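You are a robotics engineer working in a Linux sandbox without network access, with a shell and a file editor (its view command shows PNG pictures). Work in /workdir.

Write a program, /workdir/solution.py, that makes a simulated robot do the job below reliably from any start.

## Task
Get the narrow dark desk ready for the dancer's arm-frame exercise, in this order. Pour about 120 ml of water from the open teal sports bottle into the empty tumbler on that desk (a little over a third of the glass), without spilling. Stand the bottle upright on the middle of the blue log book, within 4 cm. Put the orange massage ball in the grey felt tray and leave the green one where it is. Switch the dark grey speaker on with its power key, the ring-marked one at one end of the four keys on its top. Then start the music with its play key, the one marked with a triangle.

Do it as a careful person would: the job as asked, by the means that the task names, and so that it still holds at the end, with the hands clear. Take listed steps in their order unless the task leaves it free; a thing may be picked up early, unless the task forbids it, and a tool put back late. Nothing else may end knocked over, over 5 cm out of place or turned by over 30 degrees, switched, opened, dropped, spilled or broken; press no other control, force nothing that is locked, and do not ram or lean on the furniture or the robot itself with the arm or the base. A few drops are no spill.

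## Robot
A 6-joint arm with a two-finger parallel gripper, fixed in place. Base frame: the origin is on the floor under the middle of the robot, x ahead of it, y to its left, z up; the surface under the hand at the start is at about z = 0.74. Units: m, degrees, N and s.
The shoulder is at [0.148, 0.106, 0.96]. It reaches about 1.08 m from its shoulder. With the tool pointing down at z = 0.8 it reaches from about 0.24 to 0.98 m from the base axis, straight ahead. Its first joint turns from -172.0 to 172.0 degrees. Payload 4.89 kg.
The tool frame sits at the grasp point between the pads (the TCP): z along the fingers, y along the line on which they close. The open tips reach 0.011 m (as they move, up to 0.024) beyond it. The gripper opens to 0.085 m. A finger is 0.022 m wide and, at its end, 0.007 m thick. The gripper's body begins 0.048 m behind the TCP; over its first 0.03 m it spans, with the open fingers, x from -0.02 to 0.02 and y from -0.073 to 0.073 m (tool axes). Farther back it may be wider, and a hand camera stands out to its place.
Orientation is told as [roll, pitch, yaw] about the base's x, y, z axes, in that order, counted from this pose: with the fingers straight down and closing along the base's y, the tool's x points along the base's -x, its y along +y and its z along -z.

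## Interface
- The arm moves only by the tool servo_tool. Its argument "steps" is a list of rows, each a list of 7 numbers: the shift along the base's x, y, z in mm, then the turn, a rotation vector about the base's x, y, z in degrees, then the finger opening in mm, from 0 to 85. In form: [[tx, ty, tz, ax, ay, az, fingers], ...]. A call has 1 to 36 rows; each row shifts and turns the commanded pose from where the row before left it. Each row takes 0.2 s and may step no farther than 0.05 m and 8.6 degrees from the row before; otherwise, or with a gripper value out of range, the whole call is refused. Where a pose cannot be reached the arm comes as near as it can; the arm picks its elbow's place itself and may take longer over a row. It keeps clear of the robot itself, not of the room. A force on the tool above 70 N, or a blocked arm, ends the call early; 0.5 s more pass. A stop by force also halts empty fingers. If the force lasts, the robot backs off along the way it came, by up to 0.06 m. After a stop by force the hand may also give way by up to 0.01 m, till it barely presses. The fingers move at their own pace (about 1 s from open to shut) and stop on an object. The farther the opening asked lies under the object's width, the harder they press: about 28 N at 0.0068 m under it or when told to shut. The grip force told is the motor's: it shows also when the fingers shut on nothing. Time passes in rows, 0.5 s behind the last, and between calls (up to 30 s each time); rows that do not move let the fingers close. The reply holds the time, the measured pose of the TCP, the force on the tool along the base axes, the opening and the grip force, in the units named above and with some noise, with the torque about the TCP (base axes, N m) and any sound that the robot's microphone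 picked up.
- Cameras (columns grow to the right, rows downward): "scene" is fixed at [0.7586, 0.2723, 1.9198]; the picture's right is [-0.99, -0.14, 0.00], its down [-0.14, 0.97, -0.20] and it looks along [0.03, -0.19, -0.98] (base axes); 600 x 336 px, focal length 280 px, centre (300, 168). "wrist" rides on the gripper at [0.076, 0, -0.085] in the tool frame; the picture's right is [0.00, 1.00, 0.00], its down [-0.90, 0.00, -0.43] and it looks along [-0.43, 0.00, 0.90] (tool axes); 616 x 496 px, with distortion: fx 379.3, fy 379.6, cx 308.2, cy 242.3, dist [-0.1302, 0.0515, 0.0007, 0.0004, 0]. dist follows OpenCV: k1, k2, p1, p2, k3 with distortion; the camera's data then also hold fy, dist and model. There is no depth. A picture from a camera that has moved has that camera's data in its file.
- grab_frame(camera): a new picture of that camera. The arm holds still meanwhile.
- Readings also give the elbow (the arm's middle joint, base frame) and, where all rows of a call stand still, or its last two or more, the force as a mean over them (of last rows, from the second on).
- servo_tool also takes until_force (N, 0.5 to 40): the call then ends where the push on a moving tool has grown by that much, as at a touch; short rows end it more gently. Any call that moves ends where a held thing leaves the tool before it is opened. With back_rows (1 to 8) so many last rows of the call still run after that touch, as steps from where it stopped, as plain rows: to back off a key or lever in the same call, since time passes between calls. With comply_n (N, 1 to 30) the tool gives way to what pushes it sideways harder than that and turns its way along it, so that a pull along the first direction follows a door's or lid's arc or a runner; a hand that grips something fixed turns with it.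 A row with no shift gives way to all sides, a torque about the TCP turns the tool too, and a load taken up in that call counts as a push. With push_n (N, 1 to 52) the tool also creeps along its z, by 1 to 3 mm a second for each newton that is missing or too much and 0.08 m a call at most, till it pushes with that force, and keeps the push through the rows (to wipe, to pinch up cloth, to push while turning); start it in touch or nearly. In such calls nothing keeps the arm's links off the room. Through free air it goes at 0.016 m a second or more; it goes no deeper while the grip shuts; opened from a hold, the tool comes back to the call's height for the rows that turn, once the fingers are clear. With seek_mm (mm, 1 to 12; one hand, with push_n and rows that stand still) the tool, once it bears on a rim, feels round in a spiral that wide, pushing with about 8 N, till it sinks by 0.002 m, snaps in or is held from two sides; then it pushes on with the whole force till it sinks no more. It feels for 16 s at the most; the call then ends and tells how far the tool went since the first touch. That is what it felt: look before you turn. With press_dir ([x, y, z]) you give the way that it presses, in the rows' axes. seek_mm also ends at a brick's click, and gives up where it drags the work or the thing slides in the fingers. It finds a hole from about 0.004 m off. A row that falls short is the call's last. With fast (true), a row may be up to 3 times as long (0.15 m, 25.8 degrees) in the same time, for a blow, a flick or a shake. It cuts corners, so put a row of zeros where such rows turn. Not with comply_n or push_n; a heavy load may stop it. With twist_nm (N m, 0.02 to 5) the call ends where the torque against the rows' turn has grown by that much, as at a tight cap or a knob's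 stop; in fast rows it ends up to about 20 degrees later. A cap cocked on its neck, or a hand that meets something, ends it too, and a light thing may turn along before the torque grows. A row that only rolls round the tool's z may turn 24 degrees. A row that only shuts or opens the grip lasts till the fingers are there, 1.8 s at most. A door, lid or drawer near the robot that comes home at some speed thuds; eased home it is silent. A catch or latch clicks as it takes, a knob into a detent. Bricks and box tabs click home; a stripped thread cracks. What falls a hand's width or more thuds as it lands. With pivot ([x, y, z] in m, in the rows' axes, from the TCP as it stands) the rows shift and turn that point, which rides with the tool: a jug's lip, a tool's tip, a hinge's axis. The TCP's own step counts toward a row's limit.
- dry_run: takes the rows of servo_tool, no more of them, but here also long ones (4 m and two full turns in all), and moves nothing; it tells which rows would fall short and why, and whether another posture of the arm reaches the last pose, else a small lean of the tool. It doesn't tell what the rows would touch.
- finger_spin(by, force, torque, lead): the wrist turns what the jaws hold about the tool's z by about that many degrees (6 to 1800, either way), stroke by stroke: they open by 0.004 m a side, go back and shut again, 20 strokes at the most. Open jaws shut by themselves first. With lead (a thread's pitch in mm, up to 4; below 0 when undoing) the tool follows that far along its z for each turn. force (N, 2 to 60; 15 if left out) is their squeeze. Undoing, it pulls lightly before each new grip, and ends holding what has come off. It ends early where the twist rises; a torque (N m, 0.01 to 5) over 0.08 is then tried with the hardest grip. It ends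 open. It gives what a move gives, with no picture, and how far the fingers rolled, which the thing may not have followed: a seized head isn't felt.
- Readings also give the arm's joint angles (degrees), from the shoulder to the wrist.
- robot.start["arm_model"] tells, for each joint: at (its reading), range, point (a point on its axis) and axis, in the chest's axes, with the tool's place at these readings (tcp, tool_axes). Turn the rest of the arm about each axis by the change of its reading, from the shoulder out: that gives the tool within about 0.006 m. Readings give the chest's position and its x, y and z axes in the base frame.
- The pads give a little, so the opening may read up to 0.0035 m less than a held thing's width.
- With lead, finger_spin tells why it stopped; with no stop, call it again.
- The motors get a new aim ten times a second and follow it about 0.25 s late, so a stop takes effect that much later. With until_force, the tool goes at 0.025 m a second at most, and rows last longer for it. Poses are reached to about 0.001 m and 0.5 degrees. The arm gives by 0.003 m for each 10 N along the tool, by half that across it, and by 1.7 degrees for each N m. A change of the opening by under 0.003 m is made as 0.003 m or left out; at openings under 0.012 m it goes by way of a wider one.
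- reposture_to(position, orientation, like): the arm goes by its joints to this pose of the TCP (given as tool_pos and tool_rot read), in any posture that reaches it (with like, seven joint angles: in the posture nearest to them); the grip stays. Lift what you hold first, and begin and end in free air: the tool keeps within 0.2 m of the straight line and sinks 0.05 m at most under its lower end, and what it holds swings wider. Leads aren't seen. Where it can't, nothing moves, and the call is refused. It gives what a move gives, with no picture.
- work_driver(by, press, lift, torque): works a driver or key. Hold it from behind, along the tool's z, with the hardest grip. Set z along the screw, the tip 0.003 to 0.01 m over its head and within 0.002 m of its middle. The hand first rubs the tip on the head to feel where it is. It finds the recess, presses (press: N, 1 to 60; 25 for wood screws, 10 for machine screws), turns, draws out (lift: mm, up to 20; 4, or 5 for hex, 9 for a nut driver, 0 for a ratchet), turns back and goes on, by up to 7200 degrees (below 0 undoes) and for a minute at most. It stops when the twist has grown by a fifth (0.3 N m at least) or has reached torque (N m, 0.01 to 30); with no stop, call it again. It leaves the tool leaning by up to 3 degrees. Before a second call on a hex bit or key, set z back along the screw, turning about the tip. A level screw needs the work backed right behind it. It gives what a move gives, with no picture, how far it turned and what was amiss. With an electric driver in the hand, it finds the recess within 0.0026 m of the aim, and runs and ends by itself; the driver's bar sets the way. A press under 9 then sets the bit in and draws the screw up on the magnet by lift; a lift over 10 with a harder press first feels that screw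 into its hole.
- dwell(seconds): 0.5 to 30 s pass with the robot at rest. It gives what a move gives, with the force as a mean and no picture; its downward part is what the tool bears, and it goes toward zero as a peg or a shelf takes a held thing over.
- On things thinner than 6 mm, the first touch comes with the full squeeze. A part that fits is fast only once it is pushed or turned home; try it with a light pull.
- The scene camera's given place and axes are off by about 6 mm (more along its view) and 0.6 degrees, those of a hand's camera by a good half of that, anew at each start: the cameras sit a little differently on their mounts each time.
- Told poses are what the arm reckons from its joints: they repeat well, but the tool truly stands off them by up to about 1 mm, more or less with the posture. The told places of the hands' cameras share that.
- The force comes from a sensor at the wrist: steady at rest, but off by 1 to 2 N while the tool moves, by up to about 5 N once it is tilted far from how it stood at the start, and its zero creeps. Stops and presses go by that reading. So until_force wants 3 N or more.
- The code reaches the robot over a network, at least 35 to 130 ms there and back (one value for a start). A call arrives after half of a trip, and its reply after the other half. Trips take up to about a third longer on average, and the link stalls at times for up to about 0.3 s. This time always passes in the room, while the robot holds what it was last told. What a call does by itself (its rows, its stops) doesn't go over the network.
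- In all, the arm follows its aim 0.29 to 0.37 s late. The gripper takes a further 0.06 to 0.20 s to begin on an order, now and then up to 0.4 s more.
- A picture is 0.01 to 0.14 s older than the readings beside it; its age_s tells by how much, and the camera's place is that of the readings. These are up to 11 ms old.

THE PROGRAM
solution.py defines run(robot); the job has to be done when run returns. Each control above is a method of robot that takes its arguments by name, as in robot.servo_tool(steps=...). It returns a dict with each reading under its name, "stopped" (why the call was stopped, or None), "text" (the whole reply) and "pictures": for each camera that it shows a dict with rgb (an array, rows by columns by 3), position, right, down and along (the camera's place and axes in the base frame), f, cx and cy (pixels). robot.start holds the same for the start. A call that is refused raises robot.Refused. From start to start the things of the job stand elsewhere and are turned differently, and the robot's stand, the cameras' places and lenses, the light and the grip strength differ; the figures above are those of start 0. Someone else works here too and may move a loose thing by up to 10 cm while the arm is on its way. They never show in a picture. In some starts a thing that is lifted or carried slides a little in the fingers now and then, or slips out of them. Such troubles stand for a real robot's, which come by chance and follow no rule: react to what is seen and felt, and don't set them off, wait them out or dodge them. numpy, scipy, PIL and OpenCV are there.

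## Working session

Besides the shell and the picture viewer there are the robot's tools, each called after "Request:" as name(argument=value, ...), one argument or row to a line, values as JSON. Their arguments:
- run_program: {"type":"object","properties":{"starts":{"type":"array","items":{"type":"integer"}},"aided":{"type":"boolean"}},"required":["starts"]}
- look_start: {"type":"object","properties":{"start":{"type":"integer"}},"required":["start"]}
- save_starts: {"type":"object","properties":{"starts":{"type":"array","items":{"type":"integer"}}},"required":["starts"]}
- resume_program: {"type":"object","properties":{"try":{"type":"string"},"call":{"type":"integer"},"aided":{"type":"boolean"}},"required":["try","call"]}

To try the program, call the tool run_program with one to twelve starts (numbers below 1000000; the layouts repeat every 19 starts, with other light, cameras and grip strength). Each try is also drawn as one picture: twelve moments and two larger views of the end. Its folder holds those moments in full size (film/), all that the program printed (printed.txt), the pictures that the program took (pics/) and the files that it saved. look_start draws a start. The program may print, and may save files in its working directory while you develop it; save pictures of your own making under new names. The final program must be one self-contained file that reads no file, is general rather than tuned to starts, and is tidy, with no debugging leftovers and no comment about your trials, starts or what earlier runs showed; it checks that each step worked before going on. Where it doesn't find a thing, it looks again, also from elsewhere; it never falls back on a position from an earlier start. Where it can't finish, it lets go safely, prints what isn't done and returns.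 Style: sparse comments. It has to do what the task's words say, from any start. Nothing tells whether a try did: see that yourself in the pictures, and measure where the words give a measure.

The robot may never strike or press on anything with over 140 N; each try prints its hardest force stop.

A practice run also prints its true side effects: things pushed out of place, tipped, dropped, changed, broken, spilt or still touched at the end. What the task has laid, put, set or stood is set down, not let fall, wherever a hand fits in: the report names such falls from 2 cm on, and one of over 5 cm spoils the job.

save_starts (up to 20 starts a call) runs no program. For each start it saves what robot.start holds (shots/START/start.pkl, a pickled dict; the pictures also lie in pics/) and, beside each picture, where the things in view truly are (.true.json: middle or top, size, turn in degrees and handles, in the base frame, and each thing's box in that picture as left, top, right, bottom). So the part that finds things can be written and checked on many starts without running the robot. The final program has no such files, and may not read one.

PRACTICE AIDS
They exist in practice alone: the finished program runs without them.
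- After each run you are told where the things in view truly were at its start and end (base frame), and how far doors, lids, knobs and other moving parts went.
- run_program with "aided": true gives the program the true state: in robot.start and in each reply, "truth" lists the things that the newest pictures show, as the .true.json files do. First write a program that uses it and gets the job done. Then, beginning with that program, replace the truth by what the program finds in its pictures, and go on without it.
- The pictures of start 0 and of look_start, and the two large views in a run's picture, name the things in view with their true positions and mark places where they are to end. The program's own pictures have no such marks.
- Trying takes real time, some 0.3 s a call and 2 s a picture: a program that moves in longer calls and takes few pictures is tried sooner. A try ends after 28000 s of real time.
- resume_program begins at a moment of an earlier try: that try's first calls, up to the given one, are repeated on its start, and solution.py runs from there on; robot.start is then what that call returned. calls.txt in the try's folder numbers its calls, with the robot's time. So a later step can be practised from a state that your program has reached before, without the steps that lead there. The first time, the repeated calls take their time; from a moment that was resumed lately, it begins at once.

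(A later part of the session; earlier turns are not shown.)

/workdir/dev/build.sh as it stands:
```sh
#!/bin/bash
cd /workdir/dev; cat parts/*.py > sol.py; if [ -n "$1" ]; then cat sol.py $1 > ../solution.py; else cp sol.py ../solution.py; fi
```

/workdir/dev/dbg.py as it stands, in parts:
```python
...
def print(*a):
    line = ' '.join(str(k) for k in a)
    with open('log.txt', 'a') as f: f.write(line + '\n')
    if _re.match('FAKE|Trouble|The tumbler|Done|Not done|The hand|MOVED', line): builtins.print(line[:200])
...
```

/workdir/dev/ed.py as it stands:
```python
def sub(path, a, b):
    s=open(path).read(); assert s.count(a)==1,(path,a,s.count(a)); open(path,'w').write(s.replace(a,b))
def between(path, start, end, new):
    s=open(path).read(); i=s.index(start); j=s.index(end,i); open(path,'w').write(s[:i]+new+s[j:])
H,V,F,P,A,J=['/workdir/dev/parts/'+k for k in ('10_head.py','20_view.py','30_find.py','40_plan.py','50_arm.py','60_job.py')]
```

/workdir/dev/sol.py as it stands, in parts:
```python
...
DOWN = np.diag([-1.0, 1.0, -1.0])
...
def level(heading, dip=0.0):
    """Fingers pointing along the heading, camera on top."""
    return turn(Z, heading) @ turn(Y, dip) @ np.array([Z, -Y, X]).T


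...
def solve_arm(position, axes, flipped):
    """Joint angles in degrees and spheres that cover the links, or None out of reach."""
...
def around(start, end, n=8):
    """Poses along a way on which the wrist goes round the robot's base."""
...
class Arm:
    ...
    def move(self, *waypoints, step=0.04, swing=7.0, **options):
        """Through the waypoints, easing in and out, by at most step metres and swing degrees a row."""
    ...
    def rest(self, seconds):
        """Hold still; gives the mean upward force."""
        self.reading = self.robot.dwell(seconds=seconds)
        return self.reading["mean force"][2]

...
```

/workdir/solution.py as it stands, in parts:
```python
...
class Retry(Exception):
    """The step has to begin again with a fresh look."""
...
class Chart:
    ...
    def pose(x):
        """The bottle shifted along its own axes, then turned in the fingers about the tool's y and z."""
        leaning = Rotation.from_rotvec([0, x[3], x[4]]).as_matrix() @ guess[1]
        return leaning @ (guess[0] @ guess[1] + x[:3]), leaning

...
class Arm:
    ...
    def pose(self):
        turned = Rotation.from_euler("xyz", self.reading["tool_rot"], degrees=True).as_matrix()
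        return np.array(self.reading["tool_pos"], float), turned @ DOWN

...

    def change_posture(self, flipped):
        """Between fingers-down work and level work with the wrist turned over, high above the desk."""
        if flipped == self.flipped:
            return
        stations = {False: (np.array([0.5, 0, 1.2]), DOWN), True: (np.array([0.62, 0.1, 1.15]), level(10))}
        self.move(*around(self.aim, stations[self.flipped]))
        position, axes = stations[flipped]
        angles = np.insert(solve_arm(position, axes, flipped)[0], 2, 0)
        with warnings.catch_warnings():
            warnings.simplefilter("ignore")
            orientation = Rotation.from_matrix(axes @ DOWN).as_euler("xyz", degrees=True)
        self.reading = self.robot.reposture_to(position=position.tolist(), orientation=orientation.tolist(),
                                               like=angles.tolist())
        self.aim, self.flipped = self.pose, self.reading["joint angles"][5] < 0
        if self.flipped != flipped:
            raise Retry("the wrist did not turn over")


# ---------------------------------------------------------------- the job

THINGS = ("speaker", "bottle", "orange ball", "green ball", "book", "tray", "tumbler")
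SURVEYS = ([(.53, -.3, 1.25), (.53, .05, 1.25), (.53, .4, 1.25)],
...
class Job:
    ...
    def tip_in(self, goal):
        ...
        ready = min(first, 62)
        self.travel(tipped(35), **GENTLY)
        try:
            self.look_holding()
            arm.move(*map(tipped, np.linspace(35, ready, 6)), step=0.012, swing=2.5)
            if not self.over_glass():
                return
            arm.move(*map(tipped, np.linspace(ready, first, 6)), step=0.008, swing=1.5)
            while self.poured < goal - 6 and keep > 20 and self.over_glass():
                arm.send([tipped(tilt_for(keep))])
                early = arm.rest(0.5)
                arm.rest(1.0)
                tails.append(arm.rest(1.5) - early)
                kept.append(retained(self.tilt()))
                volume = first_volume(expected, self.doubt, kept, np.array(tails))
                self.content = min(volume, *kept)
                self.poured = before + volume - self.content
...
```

```bash
cd /workdir; grep -vE "find_box|plan_yaw|lamp" runs/017_start1006/log.txt | cut -c1-130 | head -150; grep -n "reposture" runs/017_start2001/calls.txt; grep -n -B4 -A3 "no way" runs/017_start2001/log.txt | cut -c1-150
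```

```text
t=12.2 v[1, 2, 3] speaker True [ 0.8174 -0.3108  0.8445 -0.2761  0.8715 -0.2414  0.8986 -0.2067]
t=12.2 v[1, 2, 3] bottle True [0.7494 0.2168]
t=12.2 v[1, 2, 3] orange ball True [ 0.6777 -0.2988]
t=12.2 v[1, 2, 3] green ball True [ 0.6204 -0.1991]
t=12.2 v[1, 2, 3] book True [ 0.804  0.394 92.   ]
t=12.2 v[1, 2, 3] tray True [ 0.672 -0.017 60.   ]
    find_glass (0.81, array([0.586, 0.202]))
t=12.2 v[1, 2, 3] tumbler True [0.586 0.202]
t=28.9 v[4] bottle True [0.7478 0.2179]
    find_glass (0.3, array([0.73 , 0.252]))
t=28.9 v[4] tumbler False 
t=40.7 v[5] bottle True [0.7475 0.2176]
    find_glass (0.32, array([0.69 , 0.086]))
t=40.7 v[5] tumbler False 
  grip (0,) 0.0692 43.0
  hold v7 [-0.1389  0.      0.0316] [ 0.977 -0.001 -0.215]
Trouble: the bottle has slid or swivelled in the fingers
  hold v8 [-0.1388  0.      0.0315] [ 0.977 -0.001 -0.215]
  touch True [0.7469 0.2181 0.883 ] [-0.9, -1.2, -4.9] heard=None
  grip (85,) 0.0852 0.0
  grip (85,) 0.0852 0.1
t=83.7 v[9, 10, 11] speaker True [ 0.8168 -0.3109  0.8438 -0.2761  0.8707 -0.2414  0.8977 -0.2066]
t=83.7 v[9, 10, 11] bottle True [0.7472 0.218 ]
t=83.7 v[9, 10, 11] orange ball True [ 0.6774 -0.2992]
t=83.7 v[9, 10, 11] green ball True [ 0.62   -0.1995]
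t=83.7 v[9, 10, 11] book True [ 0.804  0.394 92.   ]
t=83.7 v[9, 10, 11] tray True [ 0.672 -0.017 60.   ]
    find_glass (0.83, array([0.584, 0.204]))
t=83.7 v[9, 10, 11] tumbler True [0.584 0.204]
t=100.0 v[12] bottle True [0.7464 0.2178]
    find_glass (0.27, array([0.75 , 0.309]))
t=100.0 v[12] tumbler False 
t=111.8 v[13] bottle True [0.7464 0.2181]
    find_glass (0.23, array([0.668, 0.254]))
t=111.8 v[13] tumbler False 
  grip (0,) 0.068 43.2
  hold v15 [-0.1197  0.      0.0026] [ 1.    -0.005 -0.018]
WEIGHED 279
  hold v16 [-0.1211  0.      0.011 ] [ 0.997 -0.005 -0.08 ]
    find_glass (0.99, array([0.585, 0.203]))
t=137.8 v[16] tumbler True [0.585 0.203]
LEVEL 16 [0.585 0.203] None
    plan_pour (np.float64(22.5), -1, 0.77)
  hold v17 [-0.1301  0.0001  0.02  ] [ 0.986 -0.005 -0.167]
  hold v18 [-0.132   0.0001  0.033 ] [ 0.97  -0.005 -0.242]
Trouble: the bottle has slid or swivelled in the fingers
    plan_set_down 37.5
  hold v19 [-0.1334  0.0001  0.0247] [ 0.98  -0.005 -0.2  ]
  touch True [0.7492 0.2189 0.8762] [0.1, -2.1, -2.2] heard=None
  grip (85,) 0.0852 0.0
  grip (85,) 0.0852 0.0
t=191.3 v[20, 21, 22] speaker True [ 0.8175 -0.3113  0.8443 -0.2764  0.8712 -0.2416  0.898  -0.2067]
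t=191.3 v[20, 21, 22] bottle True [0.7461 0.2149]
t=191.3 v[20, 21, 22] orange ball True [ 0.6777 -0.2989]
t=191.3 v[20, 21, 22] green ball True [ 0.6205 -0.1991]
t=191.3 v[20, 21, 22] book True [ 0.804  0.394 92.   ]
t=191.3 v[20, 21, 22] tray True [ 0.672 -0.017 60.   ]
    find_glass (0.84, array([0.584, 0.202]))
t=191.3 v[20, 21, 22] tumbler True [0.584 0.202]
t=207.3 v[23] bottle True [0.7439 0.2144]
    find_glass (0.27, array([0.75 , 0.306]))
t=207.3 v[23] tumbler False 
t=219.0 v[24] bottle True [0.7443 0.2145]
    find_glass (0.24, array([0.667, 0.253]))
t=219.0 v[24] tumbler False 
  grip (0,) 0.0688 42.8
  hold v26 [-0.1189  0.      0.0014] [ 1.     0.001 -0.006]
  hold v27 [-0.1206 -0.      0.0112] [ 0.996  0.001 -0.092]
    find_glass (1.0, array([0.584, 0.202]))
t=237.0 v[27] tumbler True [0.584 0.202]
LEVEL 27 [0.584 0.202] None
    plan_pour (np.float64(22.5), -1, 0.77)
  hold v28 [-0.121  -0.      0.0087] [ 0.997  0.001 -0.077]
  hold v29 [-0.1204 -0.      0.0126] [ 0.995  0.001 -0.097]
    find_glass (0.49, array([0.585, 0.202]))
  hold v30 [-0.1203 -0.      0.0161] [ 0.992  0.001 -0.123]
    find_glass (0.38, array([0.586, 0.202]))
STEP 345 0.05 279 279
  hold v31 [-0.1206 -0.      0.0159] [ 0.992  0.001 -0.124]
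    find_glass (0.38, array([0.587, 0.202]))
STEP 326 -0.05 278 279
  hold v32 [-0.1201 -0.      0.0172] [ 0.992  0.001 -0.13 ]
    find_glass (0.38, array([0.587, 0.202]))
STEP 302 -0.02 273 279
  hold v33 [-0.1202 -0.      0.0172] [ 0.992  0.001 -0.13 ]
    find_glass (0.4, array([0.587, 0.203]))
STEP 283 0.01 268 279
  hold v34 [-0.1207 -0.      0.0134] [ 0.994  0.001 -0.106]
    find_glass (0.39, array([0.587, 0.202]))
STEP 263 0.12 282 279
  hold v35 [-0.1206 -0.      0.0146] [ 0.994  0.001 -0.114]
    find_glass (0.35, array([0.587, 0.202]))
STEP 243 0.1 283 279
  hold v36 [-0.1209 -0.      0.011 ] [ 0.996  0.001 -0.09 ]
    find_glass (0.37, array([0.586, 0.202]))
STEP 223 0.11 283 279
  hold v37 [-0.1206 -0.      0.0135] [ 0.994  0.001 -0.105]
    find_glass (0.37, array([0.589, 0.202]))
STEP 204 0.12 283 279
  hold v38 [-0.1207 -0.      0.0128] [ 0.995  0.001 -0.104]
    find_glass (0.95, array([0.584, 0.202]))
t=321.7 v[38] tumbler True [0.584 0.202]
LEVEL 38 [0.584 0.202] 66.81749003964022
POURED model 79 now 67 content 204 doubt 2
    plan_pour (np.float64(22.5), -1, 0.77)
  hold v39 [-0.1211 -0.      0.0089] [ 0.997  0.001 -0.078]
  hold v40 [-0.1205 -0.      0.0124] [ 0.995  0.001 -0.096]
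    find_glass (0.47, array([0.587, 0.201]))
  hold v41 [-0.1206 -0.      0.015 ] [ 0.993  0.001 -0.116]
    find_glass (0.38, array([0.585, 0.203]))
STEP 224 0.01 204 204
  hold v42 [-0.1205 -0.      0.0152] [ 0.993  0.001 -0.117]
    find_glass (0.36, array([0.585, 0.203]))
STEP 205 -0.01 204 204
  hold v43 [-0.1209 -0.      0.0118] [ 0.995  0.001 -0.095]
    find_glass (0.36, array([0.586, 0.203]))
STEP 183 0.12 204 204
  hold v44 [-0.1208 -0.      0.0127] [ 0.995  0.001 -0.1  ]
    find_glass (0.36, array([0.585, 0.203]))
STEP 172 0.13 204 204
  hold v45 [-0.1209 -0.      0.0117] [ 0.996  0.001 -0.094]
    find_glass (0.35, array([0.586, 0.203]))
STEP 153 0.12 204 204
  hold v46 [-0.1205 -0.      0.0127] [ 0.995  0.001 -0.102]
    find_glass (0.96, array([0.584, 0.202]))
t=385.7 v[46] tumbler True [0.584 0.202]
LEVEL 46 [0.584 0.202] 111.42206900514273
POURED model 118 now 111 content 153 doubt 2
The tumbler holds 111 ml.
  hold v47 [-0.1217 -0.      0.0156] [ 0.992  0.001 -0.128]
  hold v48 [-0.1215 -0.      0.0162] [ 0.991  0.001 -0.131]
t=396.5 v[47, 48] book True [ 0.802  0.394 92.   ]
    plan_set_down 22.5
  hold v49 [-0.1241 -0.      0.0216] [ 0.983  0.001 -0.183]
  touch True [0.8042 0.3953 0.8788] [0.3, -2.5, 0.8] heard=None
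  grip (85,) 0.0852 0.0
t=417.5 v[50] bottle True [0.804 0.395]
t=417.5 v[50] book True [ 0.802  0.394 92.   ]
t=430.4 v[51] orange ball True [ 0.6773 -0.2979]
t=430.4 v[51] green ball True [ 0.6201 -0.1992]
t=433.8 v[52] orange ball True [ 0.6772 -0.2982]
t=433.8 v[52] green ball True [ 0.6202 -0.1993]
t=436.8 v[53] orange ball True [ 0.677  -0.2978]
t=436.8 v[53] green ball True [ 0.6207 -0.1997]
  grip (0,) 0.0572 38.0
t=445.0 v[54] tray True [ 0.672 -0.017 60.   ]
  touch True [ 0.6718 -0.017   0.7796] [1.0, -0.5, 1.1] heard=None
  grip (85,) 0.0848 0.1
t=461.3 v[56] tray True [ 0.67  -0.017 60.   ]
t=461.3 v[57] orange ball True [ 0.6738 -0.0171]
11:11 25.7 s reposture_to
169:169 256.4 s reposture_to
89-  grip (85,) 0.0853 0.0
90-t=243.7 v[31] bottle True [0.822  0.4652]
91-    find_box (1.45, array([ 0.822,  0.466, 40.   ]))
92-t=243.7 v[31] book True [ 0.822  0.466 40.   ]
93:Trouble: it found no way there; nothing moved
94-  grip (85,) 0.0853 0.0
95-t=268.5 v[32, 33, 34] speaker True [ 0.7674 -0.3091  0.7945 -0.2744  0.8215 -0.2396  0.8486 -0.2049]
96-t=268.5 v[32, 33, 34] bottle True [0.8213 0.4663]
```

View /workdir/runs/017_start1006/film.png

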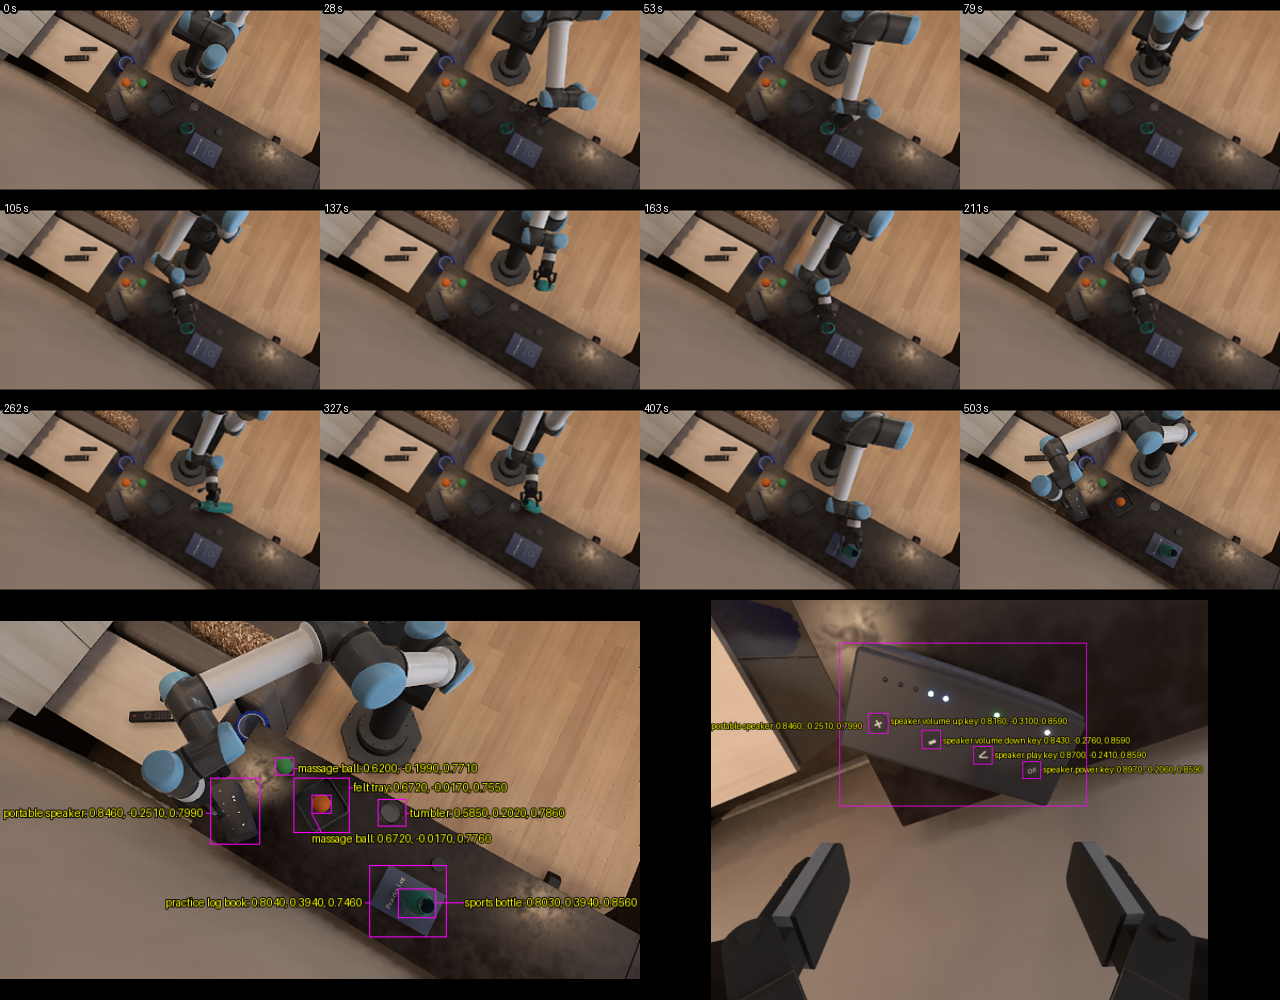

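```bash
cd /workdir/dev; cat > probe.py <<'E'


def run(robot):
    arm = Arm(robot)
    log = []
    for shift in [(0, 0, 0), (0, .1, .04), (0, -.1, .04)] * 8:
        for flipped in (True, False):
            stations = {False: (np.add((0.5, 0, 1.2), shift), DOWN), True: (np.add((0.62, 0.1, 1.15), shift), level(10))}
            for k in range(4):
                arm.move(*around(arm.aim, stations[arm.flipped]))
                position, axes = stations[flipped]
                angles = np.insert(solve_arm(position, axes, flipped)[0], 2, 0)
                with warnings.catch_warnings():
                    warnings.simplefilter("ignore")
                    orientation = Rotation.from_matrix(axes @ DOWN).as_euler("xyz", degrees=True)
                try:
                    arm.reading = robot.reposture_to(position=position.tolist(), orientation=orientation.tolist(), like=angles.tolist())
                except robot.Refused:
                    log.append('R'); continue
                arm.aim, arm.flipped = arm.pose, arm.reading["joint angles"][5] < 0
                log.append('.' if arm.flipped == flipped else 'W'); break
        log.append(' ')
    print(''.join(log))
    while arm.reading['time'] < 500:
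        arm.rest(20)
E
./build.sh probe.py
```

```text
(no output)
```

Request:
run_program(
  starts=[2001,1006],
  aided=true,
)

```text
start 2001: the program ran to its end; ended at 508 s after 108 calls; force stops 0; side effects: none; picture: runs/018_start2001/film.png
truly, at the start (base frame, m): sports bottle middle [0.581, 0.239, 0.844], turned -60.0 degrees; tumbler middle [0.72, 0.262, 0.786], turned 106.0 degrees; practice log book middle [0.823, 0.466, 0.746], turned -141.0 degrees; massage ball middle [0.535, -0.09, 0.771], turned -79.0 degrees; felt tray middle [0.765, 0.075, 0.755], turned -156.0 degrees; massage ball middle [0.57, -0.2, 0.771], turned 180.0 degrees
truly, at the end (base frame, m): sports bottle middle [0.581, 0.239, 0.844], turned -60.0 degrees; tumbler middle [0.72, 0.262, 0.786], turned 106.0 degrees; practice log book middle [0.823, 0.466, 0.746], turned -141.0 degrees; massage ball middle [0.535, -0.09, 0.771], turned -79.0 degrees; felt tray middle [0.765, 0.075, 0.755], turned -156.0 degrees; speaker power key middle [0.847, -0.206, 0.859], slid to -0.0 (shut 0.0, open 0.002); speaker play key middle [0.82, -0.241, 0.859], slid to -0.0 (shut 0.0, open 0.002)
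truly, parts that move: speaker power key slides from 0 (shut) to 2 (open) mm: -0 at the start, -0 to -0 on the way, -0 at the end; speaker play key slides from 0 (shut) to 2 (open) mm: -0 at the start, -0 to -0 on the way, -0 at the end
.. .. .. .. .. .. .. .. .. .. .. .. .. .. .. .. .. .. .. .. .. .. .. ..

start 1006: the program ran to its end; ended at 508 s after 108 calls; force stops 0; side effects: none; picture: runs/018_start1006/film.png
truly, at the start (base frame, m): sports bottle middle [0.748, 0.217, 0.844], turned 86.0 degrees; tumbler middle [0.585, 0.203, 0.786], turned -74.0 degrees; practice log book middle [0.804, 0.394, 0.746], turned 91.0 degrees; massage ball middle [0.677, -0.298, 0.771], turned 91.0 degrees; felt tray middle [0.672, -0.017, 0.755], turned 151.0 degrees
truly, at the end (base frame, m): sports bottle middle [0.748, 0.217, 0.844], turned 86.0 degrees; tumbler middle [0.585, 0.203, 0.786], turned -74.0 degrees; practice log book middle [0.804, 0.394, 0.746], turned 91.0 degrees; massage ball middle [0.677, -0.298, 0.771], turned 91.0 degrees; felt tray middle [0.672, -0.017, 0.755], turned 151.0 degrees; speaker power key middle [0.897, -0.206, 0.859], slid to -0.0 (shut 0.0, open 0.002); speaker play key middle [0.87, -0.241, 0.859], slid to -0.0 (shut 0.0, open 0.002)
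truly, parts that move: speaker power key slides from 0 (shut) to 2 (open) mm: -0 at the start, -0 to -0 on the way, -0 at the end; speaker play key slides from 0 (shut) to 2 (open) mm: -0 at the start, -0 to -0 on the way, -0 at the end
.. .. .. .. .. .. .. .. .. .. .. .. .. .. .. .. .. .. .. .. .. .. .. ..
```

```bash
cd /workdir/dev; cat > e102.py <<'E'
from ed import *
sub(J,"while self.poured < goal - 6 and","while self.poured < goal - 5 and")
s=open(A).read(); i=s.index("    def change_posture(self, flipped):")
open(A,'w').write(s[:i]+'''    def change_posture(self, flipped):
        """Between fingers-down work and level work with the wrist turned over, high above the desk."""
        for aside in np.array([(0, 0, 0), (0, .1, .04), (0, -.1, .04)]):
            if flipped == self.flipped:
                break
            stations = {False: (aside + (.5, 0, 1.2), DOWN), True: (aside + (.62, .1, 1.15), level(10))}
            self.move(*around(self.aim, stations[self.flipped]))
            position, axes = stations[flipped]
            angles = np.insert(solve_arm(position, axes, flipped)[0], 2, 0)
            with warnings.catch_warnings():
                warnings.simplefilter("ignore")
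                orientation = Rotation.from_matrix(axes @ DOWN).as_euler("xyz", degrees=True)
            with suppress(self.robot.Refused):
                self.reading = self.robot.reposture_to(position=position.tolist(), like=angles.tolist(),
                                                       orientation=orientation.tolist())
            self.aim, self.flipped = self.pose, self.reading["joint angles"][5] < 0
        if self.flipped != flipped:
            raise Retry("the wrist did not turn over")


''')
E
python3 e102.py; cat dbg.py > dbg4.py; cat >> dbg4.py <<'E'
_send3 = Arm.send
def _send4(self, poses, **o):
    r = _send3(self, poses, **o)
    if self.flipped:
        g = self.robot.grab_frame(camera="scene")
        t = [k for k in g['truth'] if k['name'] == 'tumbler']
        print("TRUE", self.reading['time'], self.pose[0], np.round(self.reading['tool_rot']), self.reading['ft_force'], t and (t[0]['centre'], t[0]['yaw'], t[0]['tilt'], t[0]['size']))
    return r
Arm.send = _send4
E
./build.sh dbg4.py; python3 -c "import ast;ast.parse(open('../solution.py').read())"
```

```text
(no output)
```

Request:
run_program(
  starts=[2013,2006],
  aided=true,
)

```text
start 2013: the program ran to its end; ended at 338 s after 270 calls; force stops 0; side effects: none; picture: runs/019_start2013/film.png
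truly, at the start (base frame, m): sports bottle middle [0.748, 0.217, 0.844], turned 86.0 degrees; tumbler middle [0.585, 0.203, 0.786], turned -74.0 degrees; practice log book middle [0.804, 0.394, 0.746], turned 91.0 degrees; massage ball middle [0.677, -0.298, 0.771], turned 91.0 degrees; felt tray middle [0.672, -0.017, 0.755], turned 151.0 degrees; speaker power key middle [0.897, -0.206, 0.859], slid to -0.0 (shut 0.0, open 0.002); speaker play key middle [0.87, -0.241, 0.859], slid to -0.0 (shut 0.0, open 0.002); massage ball middle [0.62, -0.199, 0.771], turned 180.0 degrees
truly, at the end (base frame, m): sports bottle middle [0.802, 0.394, 0.856], turned 146.0 degrees; tumbler middle [0.585, 0.203, 0.786], turned -73.0 degrees; practice log book middle [0.804, 0.394, 0.746], turned 91.0 degrees; massage ball middle [0.671, -0.017, 0.776], turned 121.0 degrees; felt tray middle [0.672, -0.017, 0.755], turned 151.0 degrees; speaker power key middle [0.897, -0.206, 0.859], slid to -0.0 (shut 0.0, open 0.002); speaker play key middle [0.87, -0.241, 0.859], slid to -0.0 (shut 0.0, open 0.002); speaker volume down key middle [0.843, -0.276, 0.859], slid to -0.0 (shut 0.0, open 0.002); speaker volume up key middle [0.816, -0.31, 0.859], slid to -0.0 (shut 0.0, open 0.002); portable speaker middle [0.846, -0.251, 0.799], turned -128.0 degrees; massage ball middle [0.62, -0.199, 0.771], turned 180.0 degrees
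truly, parts that move: speaker power key slides from 0 (shut) to 2 (open) mm: -0 at the start, -0 to 1.3 on the way, -0 at the end; speaker play key slides from 0 (shut) to 2 (open) mm: -0 at the start, -0 to 1.3 on the way, -0 at the end; desk drawer slides from 0 (shut) to 300 (open) mm: 0 at the start, 0 to 0 on the way, 0 at the end; speaker volume up key slides from 0 (shut) to 2 (open) mm: -0 at the start, -0 to -0 on the way, -0 at the end; speaker volume down key slides from 0 (shut) to 2 (open) mm: -0 at the start, -0 to -0 on the way, -0 at the end
The tumbler holds 127 ml.
Done.

start 2006: the program ran to its end; ended at 346 s after 277 calls; force stops 0; side effects: none; picture: runs/019_start2006/film.png
truly, at the start (base frame, m): sports bottle middle [0.57, 0.311, 0.844], turned 99.0 degrees; tumbler middle [0.571, 0.126, 0.786], turned -111.0 degrees; practice log book middle [0.833, 0.324, 0.746], turned 94.0 degrees; massage ball middle [0.631, -0.004, 0.771], turned 89.0 degrees; felt tray middle [0.774, 0.033, 0.755], turned 90.0 degrees; speaker power key middle [0.847, -0.206, 0.859], slid to -0.0 (shut 0.0, open 0.002); speaker play key middle [0.82, -0.241, 0.859], slid to -0.0 (shut 0.0, open 0.002); massage ball middle [0.57, -0.201, 0.771], turned 180.0 degrees
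truly, at the end (base frame, m): sports bottle middle [0.826, 0.321, 0.856], turned 97.0 degrees; tumbler middle [0.571, 0.126, 0.786], turned -110.0 degrees; practice log book middle [0.833, 0.324, 0.746], turned 94.0 degrees; massage ball middle [0.771, 0.034, 0.776], turned 89.0 degrees; felt tray middle [0.774, 0.033, 0.755], turned 90.0 degrees; speaker power key middle [0.847, -0.206, 0.859], slid to -0.0 (shut 0.0, open 0.002); speaker play key middle [0.82, -0.241, 0.859], slid to -0.0 (shut 0.0, open 0.002); speaker volume down key middle [0.793, -0.276, 0.859], slid to -0.0 (shut 0.0, open 0.002); speaker volume up key middle [0.766, -0.31, 0.859], slid to -0.0 (shut 0.0, open 0.002); portable speaker middle [0.796, -0.251, 0.799], turned -128.0 degrees; massage ball middle [0.57, -0.201, 0.771], turned 180.0 degrees
truly, parts that move: speaker power key slides from 0 (shut) to 2 (open) mm: -0 at the start, -0 to 1.2 on the way, -0 at the end; speaker play key slides from 0 (shut) to 2 (open) mm: -0 at the start, -0 to 1.2 on the way, -0 at the end; desk drawer slides from 0 (shut) to 300 (open) mm: 0 at the start, 0 to 0 on the way, 0 at the end; speaker volume down key slides from 0 (shut) to 2 (open) mm: -0 at the start, -0 to -0 on the way, -0 at the end; speaker volume up key slides from 0 (shut) to 2 (open) mm: -0 at the start, -0 to -0 on the way, -0 at the end
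The tumbler holds 116 ml.
Done.
```

```bash
cd /workdir; grep -E "TRUE|STEP|grip" runs/019_start2013/log.txt | cut -c1-170; grep -E "TRUE" runs/019_start2006/log.txt | awk -F'[(]' '{split($1,a," "); if ($2!=p) print a[2], $2; p=$2}'; tail -32 runs/019_start2006/log.txt | grep -vE "TRUE" | head -0; grep -E "book|touch|hold v(2[89]|3)|bottle True|find_box" runs/019_start2006/log.txt | cut -c1-120
```

```text
TRUE 27.9 [0.661  0.2671 1.0303] [ -1.  75. 149.] [-0.6, -2.0, -2.6] ([0.585, 0.203, 0.786], -74.0, 0, [0.08, 0.078, 0.092])
TRUE 31.5 [0.6873 0.2517 0.9097] [ -0.  78. 150.] [-0.7, -1.4, -2.4] ([0.585, 0.203, 0.786], -74.0, 0, [0.08, 0.078, 0.092])
TRUE 32.5 [0.6872 0.2517 0.9183] [ -0.  78. 150.] [-0.5, -1.9, -3.2] ([0.585, 0.203, 0.786], -74.0, 0, [0.08, 0.078, 0.092])
TRUE 34.5 [0.6872 0.2517 0.9097] [ -0.  78. 150.] [-0.4, -1.6, -2.7] ([0.585, 0.203, 0.786], -74.0, 0, [0.08, 0.078, 0.092])
TRUE 36.5 [0.6872 0.2517 0.9181] [ -0.  78. 150.] [-0.4, -1.6, -3.2] ([0.585, 0.203, 0.786], -74.0, 0, [0.08, 0.078, 0.092])
TRUE 38.5 [0.6871 0.2518 0.9102] [ -0.  78. 150.] [-0.4, -1.5, -3.2] ([0.585, 0.203, 0.786], -74.0, 0, [0.08, 0.078, 0.092])
TRUE 43.1 [0.7469 0.2169 0.8599] [ -0.  78. 150.] [-0.6, -1.5, -2.7] []
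TRUE 46.4 [0.747  0.2171 0.8601] [  0.  78. 150.] [-0.8, -1.0, -2.7] []
  grip (0,) 0.0693 32.9
TRUE 49.4 [0.7472 0.2168 0.9053] [ -0.  78. 150.] [-0.8, -1.4, -7.2] ([0.585, 0.203, 0.786], -74.0, 0, [0.08, 0.078, 0.092])
TRUE 52.0 [0.7476 0.2166 0.9129] [ -0.  78. 150.] [-0.6, -1.7, -7.9] ([0.585, 0.203, 0.786], -74.0, 0, [0.08, 0.078, 0.092])
TRUE 54.0 [0.7474 0.2169 0.9053] [ -0.  78. 150.] [-0.8, -1.6, -7.5] ([0.585, 0.203, 0.786], -74.0, 0, [0.08, 0.078, 0.092])
TRUE 56.0 [0.7479 0.2167 0.9125] [ -0.  78. 150.] [-0.8, -1.2, -7.3] ([0.585, 0.203, 0.786], -74.0, 0, [0.08, 0.078, 0.092])
TRUE 58.0 [0.7473 0.2171 0.9051] [ -0.  78. 150.] [-0.5, -1.6, -6.8] ([0.585, 0.203, 0.786], -74.0, 0, [0.08, 0.078, 0.092])
TRUE 65.7 [0.4196 0.272  0.9239] [-53.  47. 141.] [1.3, 0.1, -5.2] ([0.585, 0.203, 0.786], -74.0, 0, [0.08, 0.078, 0.092])
TRUE 72.1 [0.553  0.272  0.9076] [-73.  53. 134.] [1.2, 0.2, -5.9] ([0.585, 0.203, 0.786], -74.0, 0, [0.08, 0.078, 0.092])
TRUE 77.0 [0.5456 0.2907 0.8767] [-83.  27. 126.] [1.0, 0.1, -5.9] ([0.585, 0.203, 0.786], -74.0, 0, [0.08, 0.078, 0.092])
TRUE 82.0 [0.5442 0.2937 0.8594] [-88.  12. 125.] [0.5, 0.6, -5.9] ([0.585, 0.203, 0.786], -74.0, 0, [0.08, 0.078, 0.092])
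TRUE 84.5 [0.5447 0.2932 0.8601] [-88.  11. 125.] [1.1, 1.0, -6.5] ([0.585, 0.203, 0.786], -74.0, 0, [0.08, 0.078, 0.092])
STEP 351 -0.03 292 292
TRUE 91.7 [0.545  0.2935 0.8608] [-88.  10. 125.] [1.0, 0.7, -6.3] ([0.585, 0.203, 0.786], -74.0, 0, [0.08, 0.078, 0.092])
STEP 331 -0.04 290 292
TRUE 98.9 [0.5439 0.2934 0.8616] [-88.   9. 126.] [1.4, 0.8, -5.9] ([0.585, 0.203, 0.786], -74.0, 0, [0.08, 0.078, 0.092])
STEP 310 -0.02 285 292
TRUE 106.1 [0.5445 0.2931 0.8621] [-88.   9. 125.] [1.1, 0.7, -5.9] ([0.585, 0.203, 0.786], -74.0, 0, [0.08, 0.078, 0.092])
STEP 292 -0.01 277 292
TRUE 113.2 [0.5446 0.2929 0.8633] [-88.   8. 125.] [1.0, 1.0, -6.2] ([0.585, 0.203, 0.786], -74.0, 0, [0.08, 0.078, 0.092])
STEP 273 0.04 274 292
TRUE 120.2 [0.5449 0.293  0.8626] [-88.   7. 125.] [1.2, 1.0, -5.7] ([0.585, 0.203, 0.786], -73.0, 0, [0.08, 0.078, 0.092])
STEP 249 0.1 276 292
TRUE 127.3 [0.545  0.2931 0.8631] [-88.   6. 125.] [1.1, 1.2, -6.4] ([0.585, 0.203, 0.786], -73.0, 0, [0.08, 0.078, 0.092])
STEP 238 0.03 276 292
TRUE 134.5 [0.545  0.2932 0.8641] [-89.   6. 125.] [0.8, 0.8, -6.0] ([0.585, 0.203, 0.786], -73.0, 0, [0.08, 0.078, 0.092])
STEP 213 0.1 276 292
TRUE 141.6 [0.5445 0.2927 0.8646] [-89.   5. 125.] [0.7, 0.3, -6.0] ([0.585, 0.203, 0.786], -73.0, 0, [0.08, 0.078, 0.092])
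STEP 203 0.08 276 292
TRUE 152.5 [0.5534 0.2719 0.9083] [-73.  53. 134.] [1.1, 0.9, -5.7] ([0.585, 0.203, 0.786], -73.0, 0, [0.08, 0.078, 0.092])
TRUE 157.3 [0.4189 0.2724 0.924 ] [-54.  47. 141.] [1.2, 0.6, -4.5] ([0.585, 0.203, 0.786], -73.0, 0, [0.08, 0.078, 0.092])
TRUE 163.8 [0.5523 0.2719 0.9077] [-72.  53. 135.] [0.7, 0.8, -4.7] ([0.585, 0.203, 0.786], -73.0, 0, [0.08, 0.078, 0.092])
TRUE 168.8 [0.5453 0.2906 0.8769] [-84.  27. 126.] [0.9, 1.0, -5.1] ([0.585, 0.203, 0.786], -73.0, 0, [0.08, 0.078, 0.092])
TRUE 174.6 [0.5442 0.2935 0.8632] [-89.   7. 125.] [0.4, 0.5, -6.0] ([0.585, 0.203, 0.786], -73.0, 0, [0.08, 0.078, 0.092])
TRUE 177.0 [0.5437 0.2924 0.8647] [-89.   6. 125.] [0.6, 0.9, -5.7] ([0.585, 0.203, 0.786], -73.0, 0, [0.08, 0.078, 0.092])
STEP 219 -0.03 203 203
TRUE 184.1 [0.5446 0.2921 0.8653] [-89.   5. 125.] [0.7, 0.6, -5.7] ([0.585, 0.203, 0.786], -73.0, 0, [0.08, 0.078, 0.092])
STEP 195 0.03 203 203
TRUE 191.1 [0.5446 0.292  0.8657] [-89.   4. 125.] [0.4, 0.8, -5.5] ([0.585, 0.203, 0.786], -73.0, 0, [0.08, 0.078, 0.092])
STEP 183 0.1 203 203
TRUE 198.3 [0.5448 0.2921 0.8663] [-89.   3. 125.] [0.3, 1.0, -5.4] ([0.585, 0.203, 0.786], -73.0, 0, [0.08, 0.078, 0.092])
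STEP 160 0.14 203 203
TRUE 205.6 [0.5448 0.292  0.867 ] [-89.   3. 125.] [0.7, 0.9, -5.1] ([0.585, 0.203, 0.786], -73.0, 0, [0.08, 0.078, 0.092])
STEP 148 0.08 203 203
TRUE 216.4 [0.5526 0.272  0.908 ] [-73.  53. 134.] [1.1, 0.7, -5.0] ([0.585, 0.203, 0.786], -73.0, 0, [0.08, 0.078, 0.092])
TRUE 221.1 [0.4192 0.2727 0.9241] [-54.  47. 141.] [1.0, 0.2, -4.0] ([0.585, 0.203, 0.786], -73.0, 0, [0.08, 0.078, 0.092])
TRUE 227.2 [0.5571 0.4234 0.9775] [-54.  47. 141.] [1.0, 0.5, -3.8] ([0.585, 0.203, 0.786], -73.0, 0, [0.08, 0.078, 0.092])
TRUE 231.7 [0.5535 0.5134 0.9781] [-54.  47. 141.] [1.3, 0.6, -3.9] ([0.585, 0.203, 0.786], -73.0, 0, [0.08, 0.078, 0.092])
TRUE 239.3 [0.7993 0.3921 0.9508] [  -1.   77. -150.] [1.4, 1.0, -3.9] ([0.585, 0.203, 0.786], -73.0, 0, [0.08, 0.078, 0.092])
TRUE 243.3 [0.8005 0.3928 0.8837] [  -0.   78. -150.] [1.4, 1.4, -4.0] []
TRUE 245.6 [0.8006 0.393  0.8722] [  -0.   78. -150.] [1.1, 0.6, -1.8] []
TRUE 247.0 [0.8006 0.393  0.8722] [  -0.   78. -150.] [1.0, 0.5, -1.8] []
  grip (85,) 0.0851 0.1
TRUE 250.8 [0.7225 0.3475 1.0321] [  -0.   78. -150.] [1.0, 1.0, -2.5] ([0.585, 0.203, 0.786], -73.0, 0, [0.08, 0.078, 0.092])
TRUE 252.6 [0.7221 0.348  1.0622] [   0.   60. -150.] [1.8, 1.2, -1.6] ([0.585, 0.203, 0.786], -73.0, 0, [0.08, 0.078, 0.092])
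TRUE 258.1 [0.6198 0.0995 1.15  ] [-134.   90.   56.] [0.4, 0.2, -3.1] ([0.585, 0.203, 0.786], -73.0, 0, [0.08, 0.078, 0.092])
  grip (0,) 0.0578 31.4
  grip (85,) 0.0851 0.1
  grip (0,) 0.0 21.6
  grip (85,) 0.0851 0.1
  grip (0,) 0.0 26.7
  grip (85,) 0.0851 0.0
  grip (85,) 0.0851 0.1
27.9 [0.571, 0.126, 0.786], -111.0, 0, [0.08, 0.078, 0.092])
120.4 [0.571, 0.126, 0.786], -110.0, 0, [0.08, 0.078, 0.092])
260.7 
262.5 [0.571, 0.126, 0.786], -110.0, 0, [0.08, 0.078, 0.092])
t=11.2 v[1, 2, 3] bottle True [0.5696 0.3123]
    find_box (1.64, array([ 0.831,  0.325, 92.   ]))
t=11.2 v[1, 2, 3] book True [ 0.831  0.325 92.   ]
    find_box (1.76, array([0.771, 0.034, 0.   ]))
t=29.0 v[4] bottle True [0.5703 0.3114]
t=40.9 v[5] bottle True [0.5685 0.3105]
  hold v28 [-0.1195 -0.      0.0049] [ 1.     0.002 -0.017]
  hold v29 [-0.1267 -0.      0.0169] [ 0.991  0.002 -0.131]
  hold v30 [-0.1271 -0.      0.011 ] [ 0.996  0.002 -0.092]
  hold v31 [-0.1269 -0.      0.0158] [ 0.993  0.002 -0.118]
    find_box (1.61, array([ 0.831,  0.323, 96.   ]))
t=242.6 v[30, 31] book True [ 0.831  0.323 96.   ]
  hold v32 [-0.135 -0.     0.025] [ 0.981  0.002 -0.193]
  touch True [0.8323 0.3237 0.8899] [3.8, -0.4, -0.9] heard=None
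t=263.6 v[33] bottle True [0.8277 0.3215]
    find_box (1.49, array([ 0.831,  0.323, 96.   ]))
t=263.6 v[33] book True [ 0.831  0.323 96.   ]
    find_box (1.79, array([0.771, 0.034, 0.   ]))
  touch True [0.7712 0.0338 0.7795] [-0.1, -0.1, 0.8] heard=None
    find_box (1.56, array([0.771, 0.034, 0.   ]))
  touch True [ 0.8485 -0.2059  0.8833] [0.8, 1.1, 1.5] heard=click
  touch True [ 0.8212 -0.2405  0.8832] [0.5, 0.4, 1.2] heard=click
```

```bash
cd /workdir/dev; ./build.sh; python3 - <<'E'
import ast,re,collections
src=open('/workdir/solution.py').read(); t=ast.parse(src)
words=collections.Counter(re.findall(r'[A-Za-z_]\w*',src))
names=set()
for n in ast.walk(t):
    if isinstance(n,(ast.FunctionDef,ast.ClassDef)): names.add(n.name)
    if isinstance(n,ast.Name) and isinstance(n.ctx,ast.Store): names.add(n.id)
    if isinstance(n,ast.arg): names.add(n.arg)
print('once:',[n for n in names if words[n]<2], max(map(len,src.splitlines())),len(src.splitlines()))
print(re.findall(r'.*(?:open\(|pickle|truth|print\().*',src))
print([l.strip() for l in src.splitlines() if '#' in l and '# --' not in l])
E
md5sum ../solution.py; cp ../solution.py final_candidate2.py
```

```text
once: [] 118 1336
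['                print(f"The tumbler holds {self.poured:.0f} ml.")', '                print("Trouble:", trouble)', '        print("The hand could not be cleared:", trouble)', '    print("Not done: " + ", ".join(words for _, words in steps) if steps else "Done.")']
['# Sizes of the things, in metres. Profiles are (height, radius).', 'FIRST_ML = 78  # poured before the first look at the level', 'TRICKLE_ML = 15  # too little to show a level', 'TAIL_SHARE = 0.6  # of what a step of tilt pours, this much leaves after the arm has stopped', 'TRAVEL = 1.02  # from this height on the hand and its load clear everything on the desk', 'if name == "bottle":  # its gloss mirrors the floor', 'score = rise(centres, np.interp(floor, *GLASS.T)) + 70 * higher[:, 0]  # the lower of two edges is the foot', "self.hold = self.first_hold = None  # the bottle's foot and axes in the tool frame", 'self.base = DESK  # the height of what the bottle stands on', 'self.bare = self.lifted = None  # the force on the empty hand, and the pose for weighing', 'self.poured, self.content, self.doubt = 0.0, None, 25.0  # millilitres', 'self.peek("book", 0.43, [-along, along])  # no single view past the bottle shows both ends']
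5a04686f1bdf7e160cf48ca67d7ebf17  ../solution.py
```

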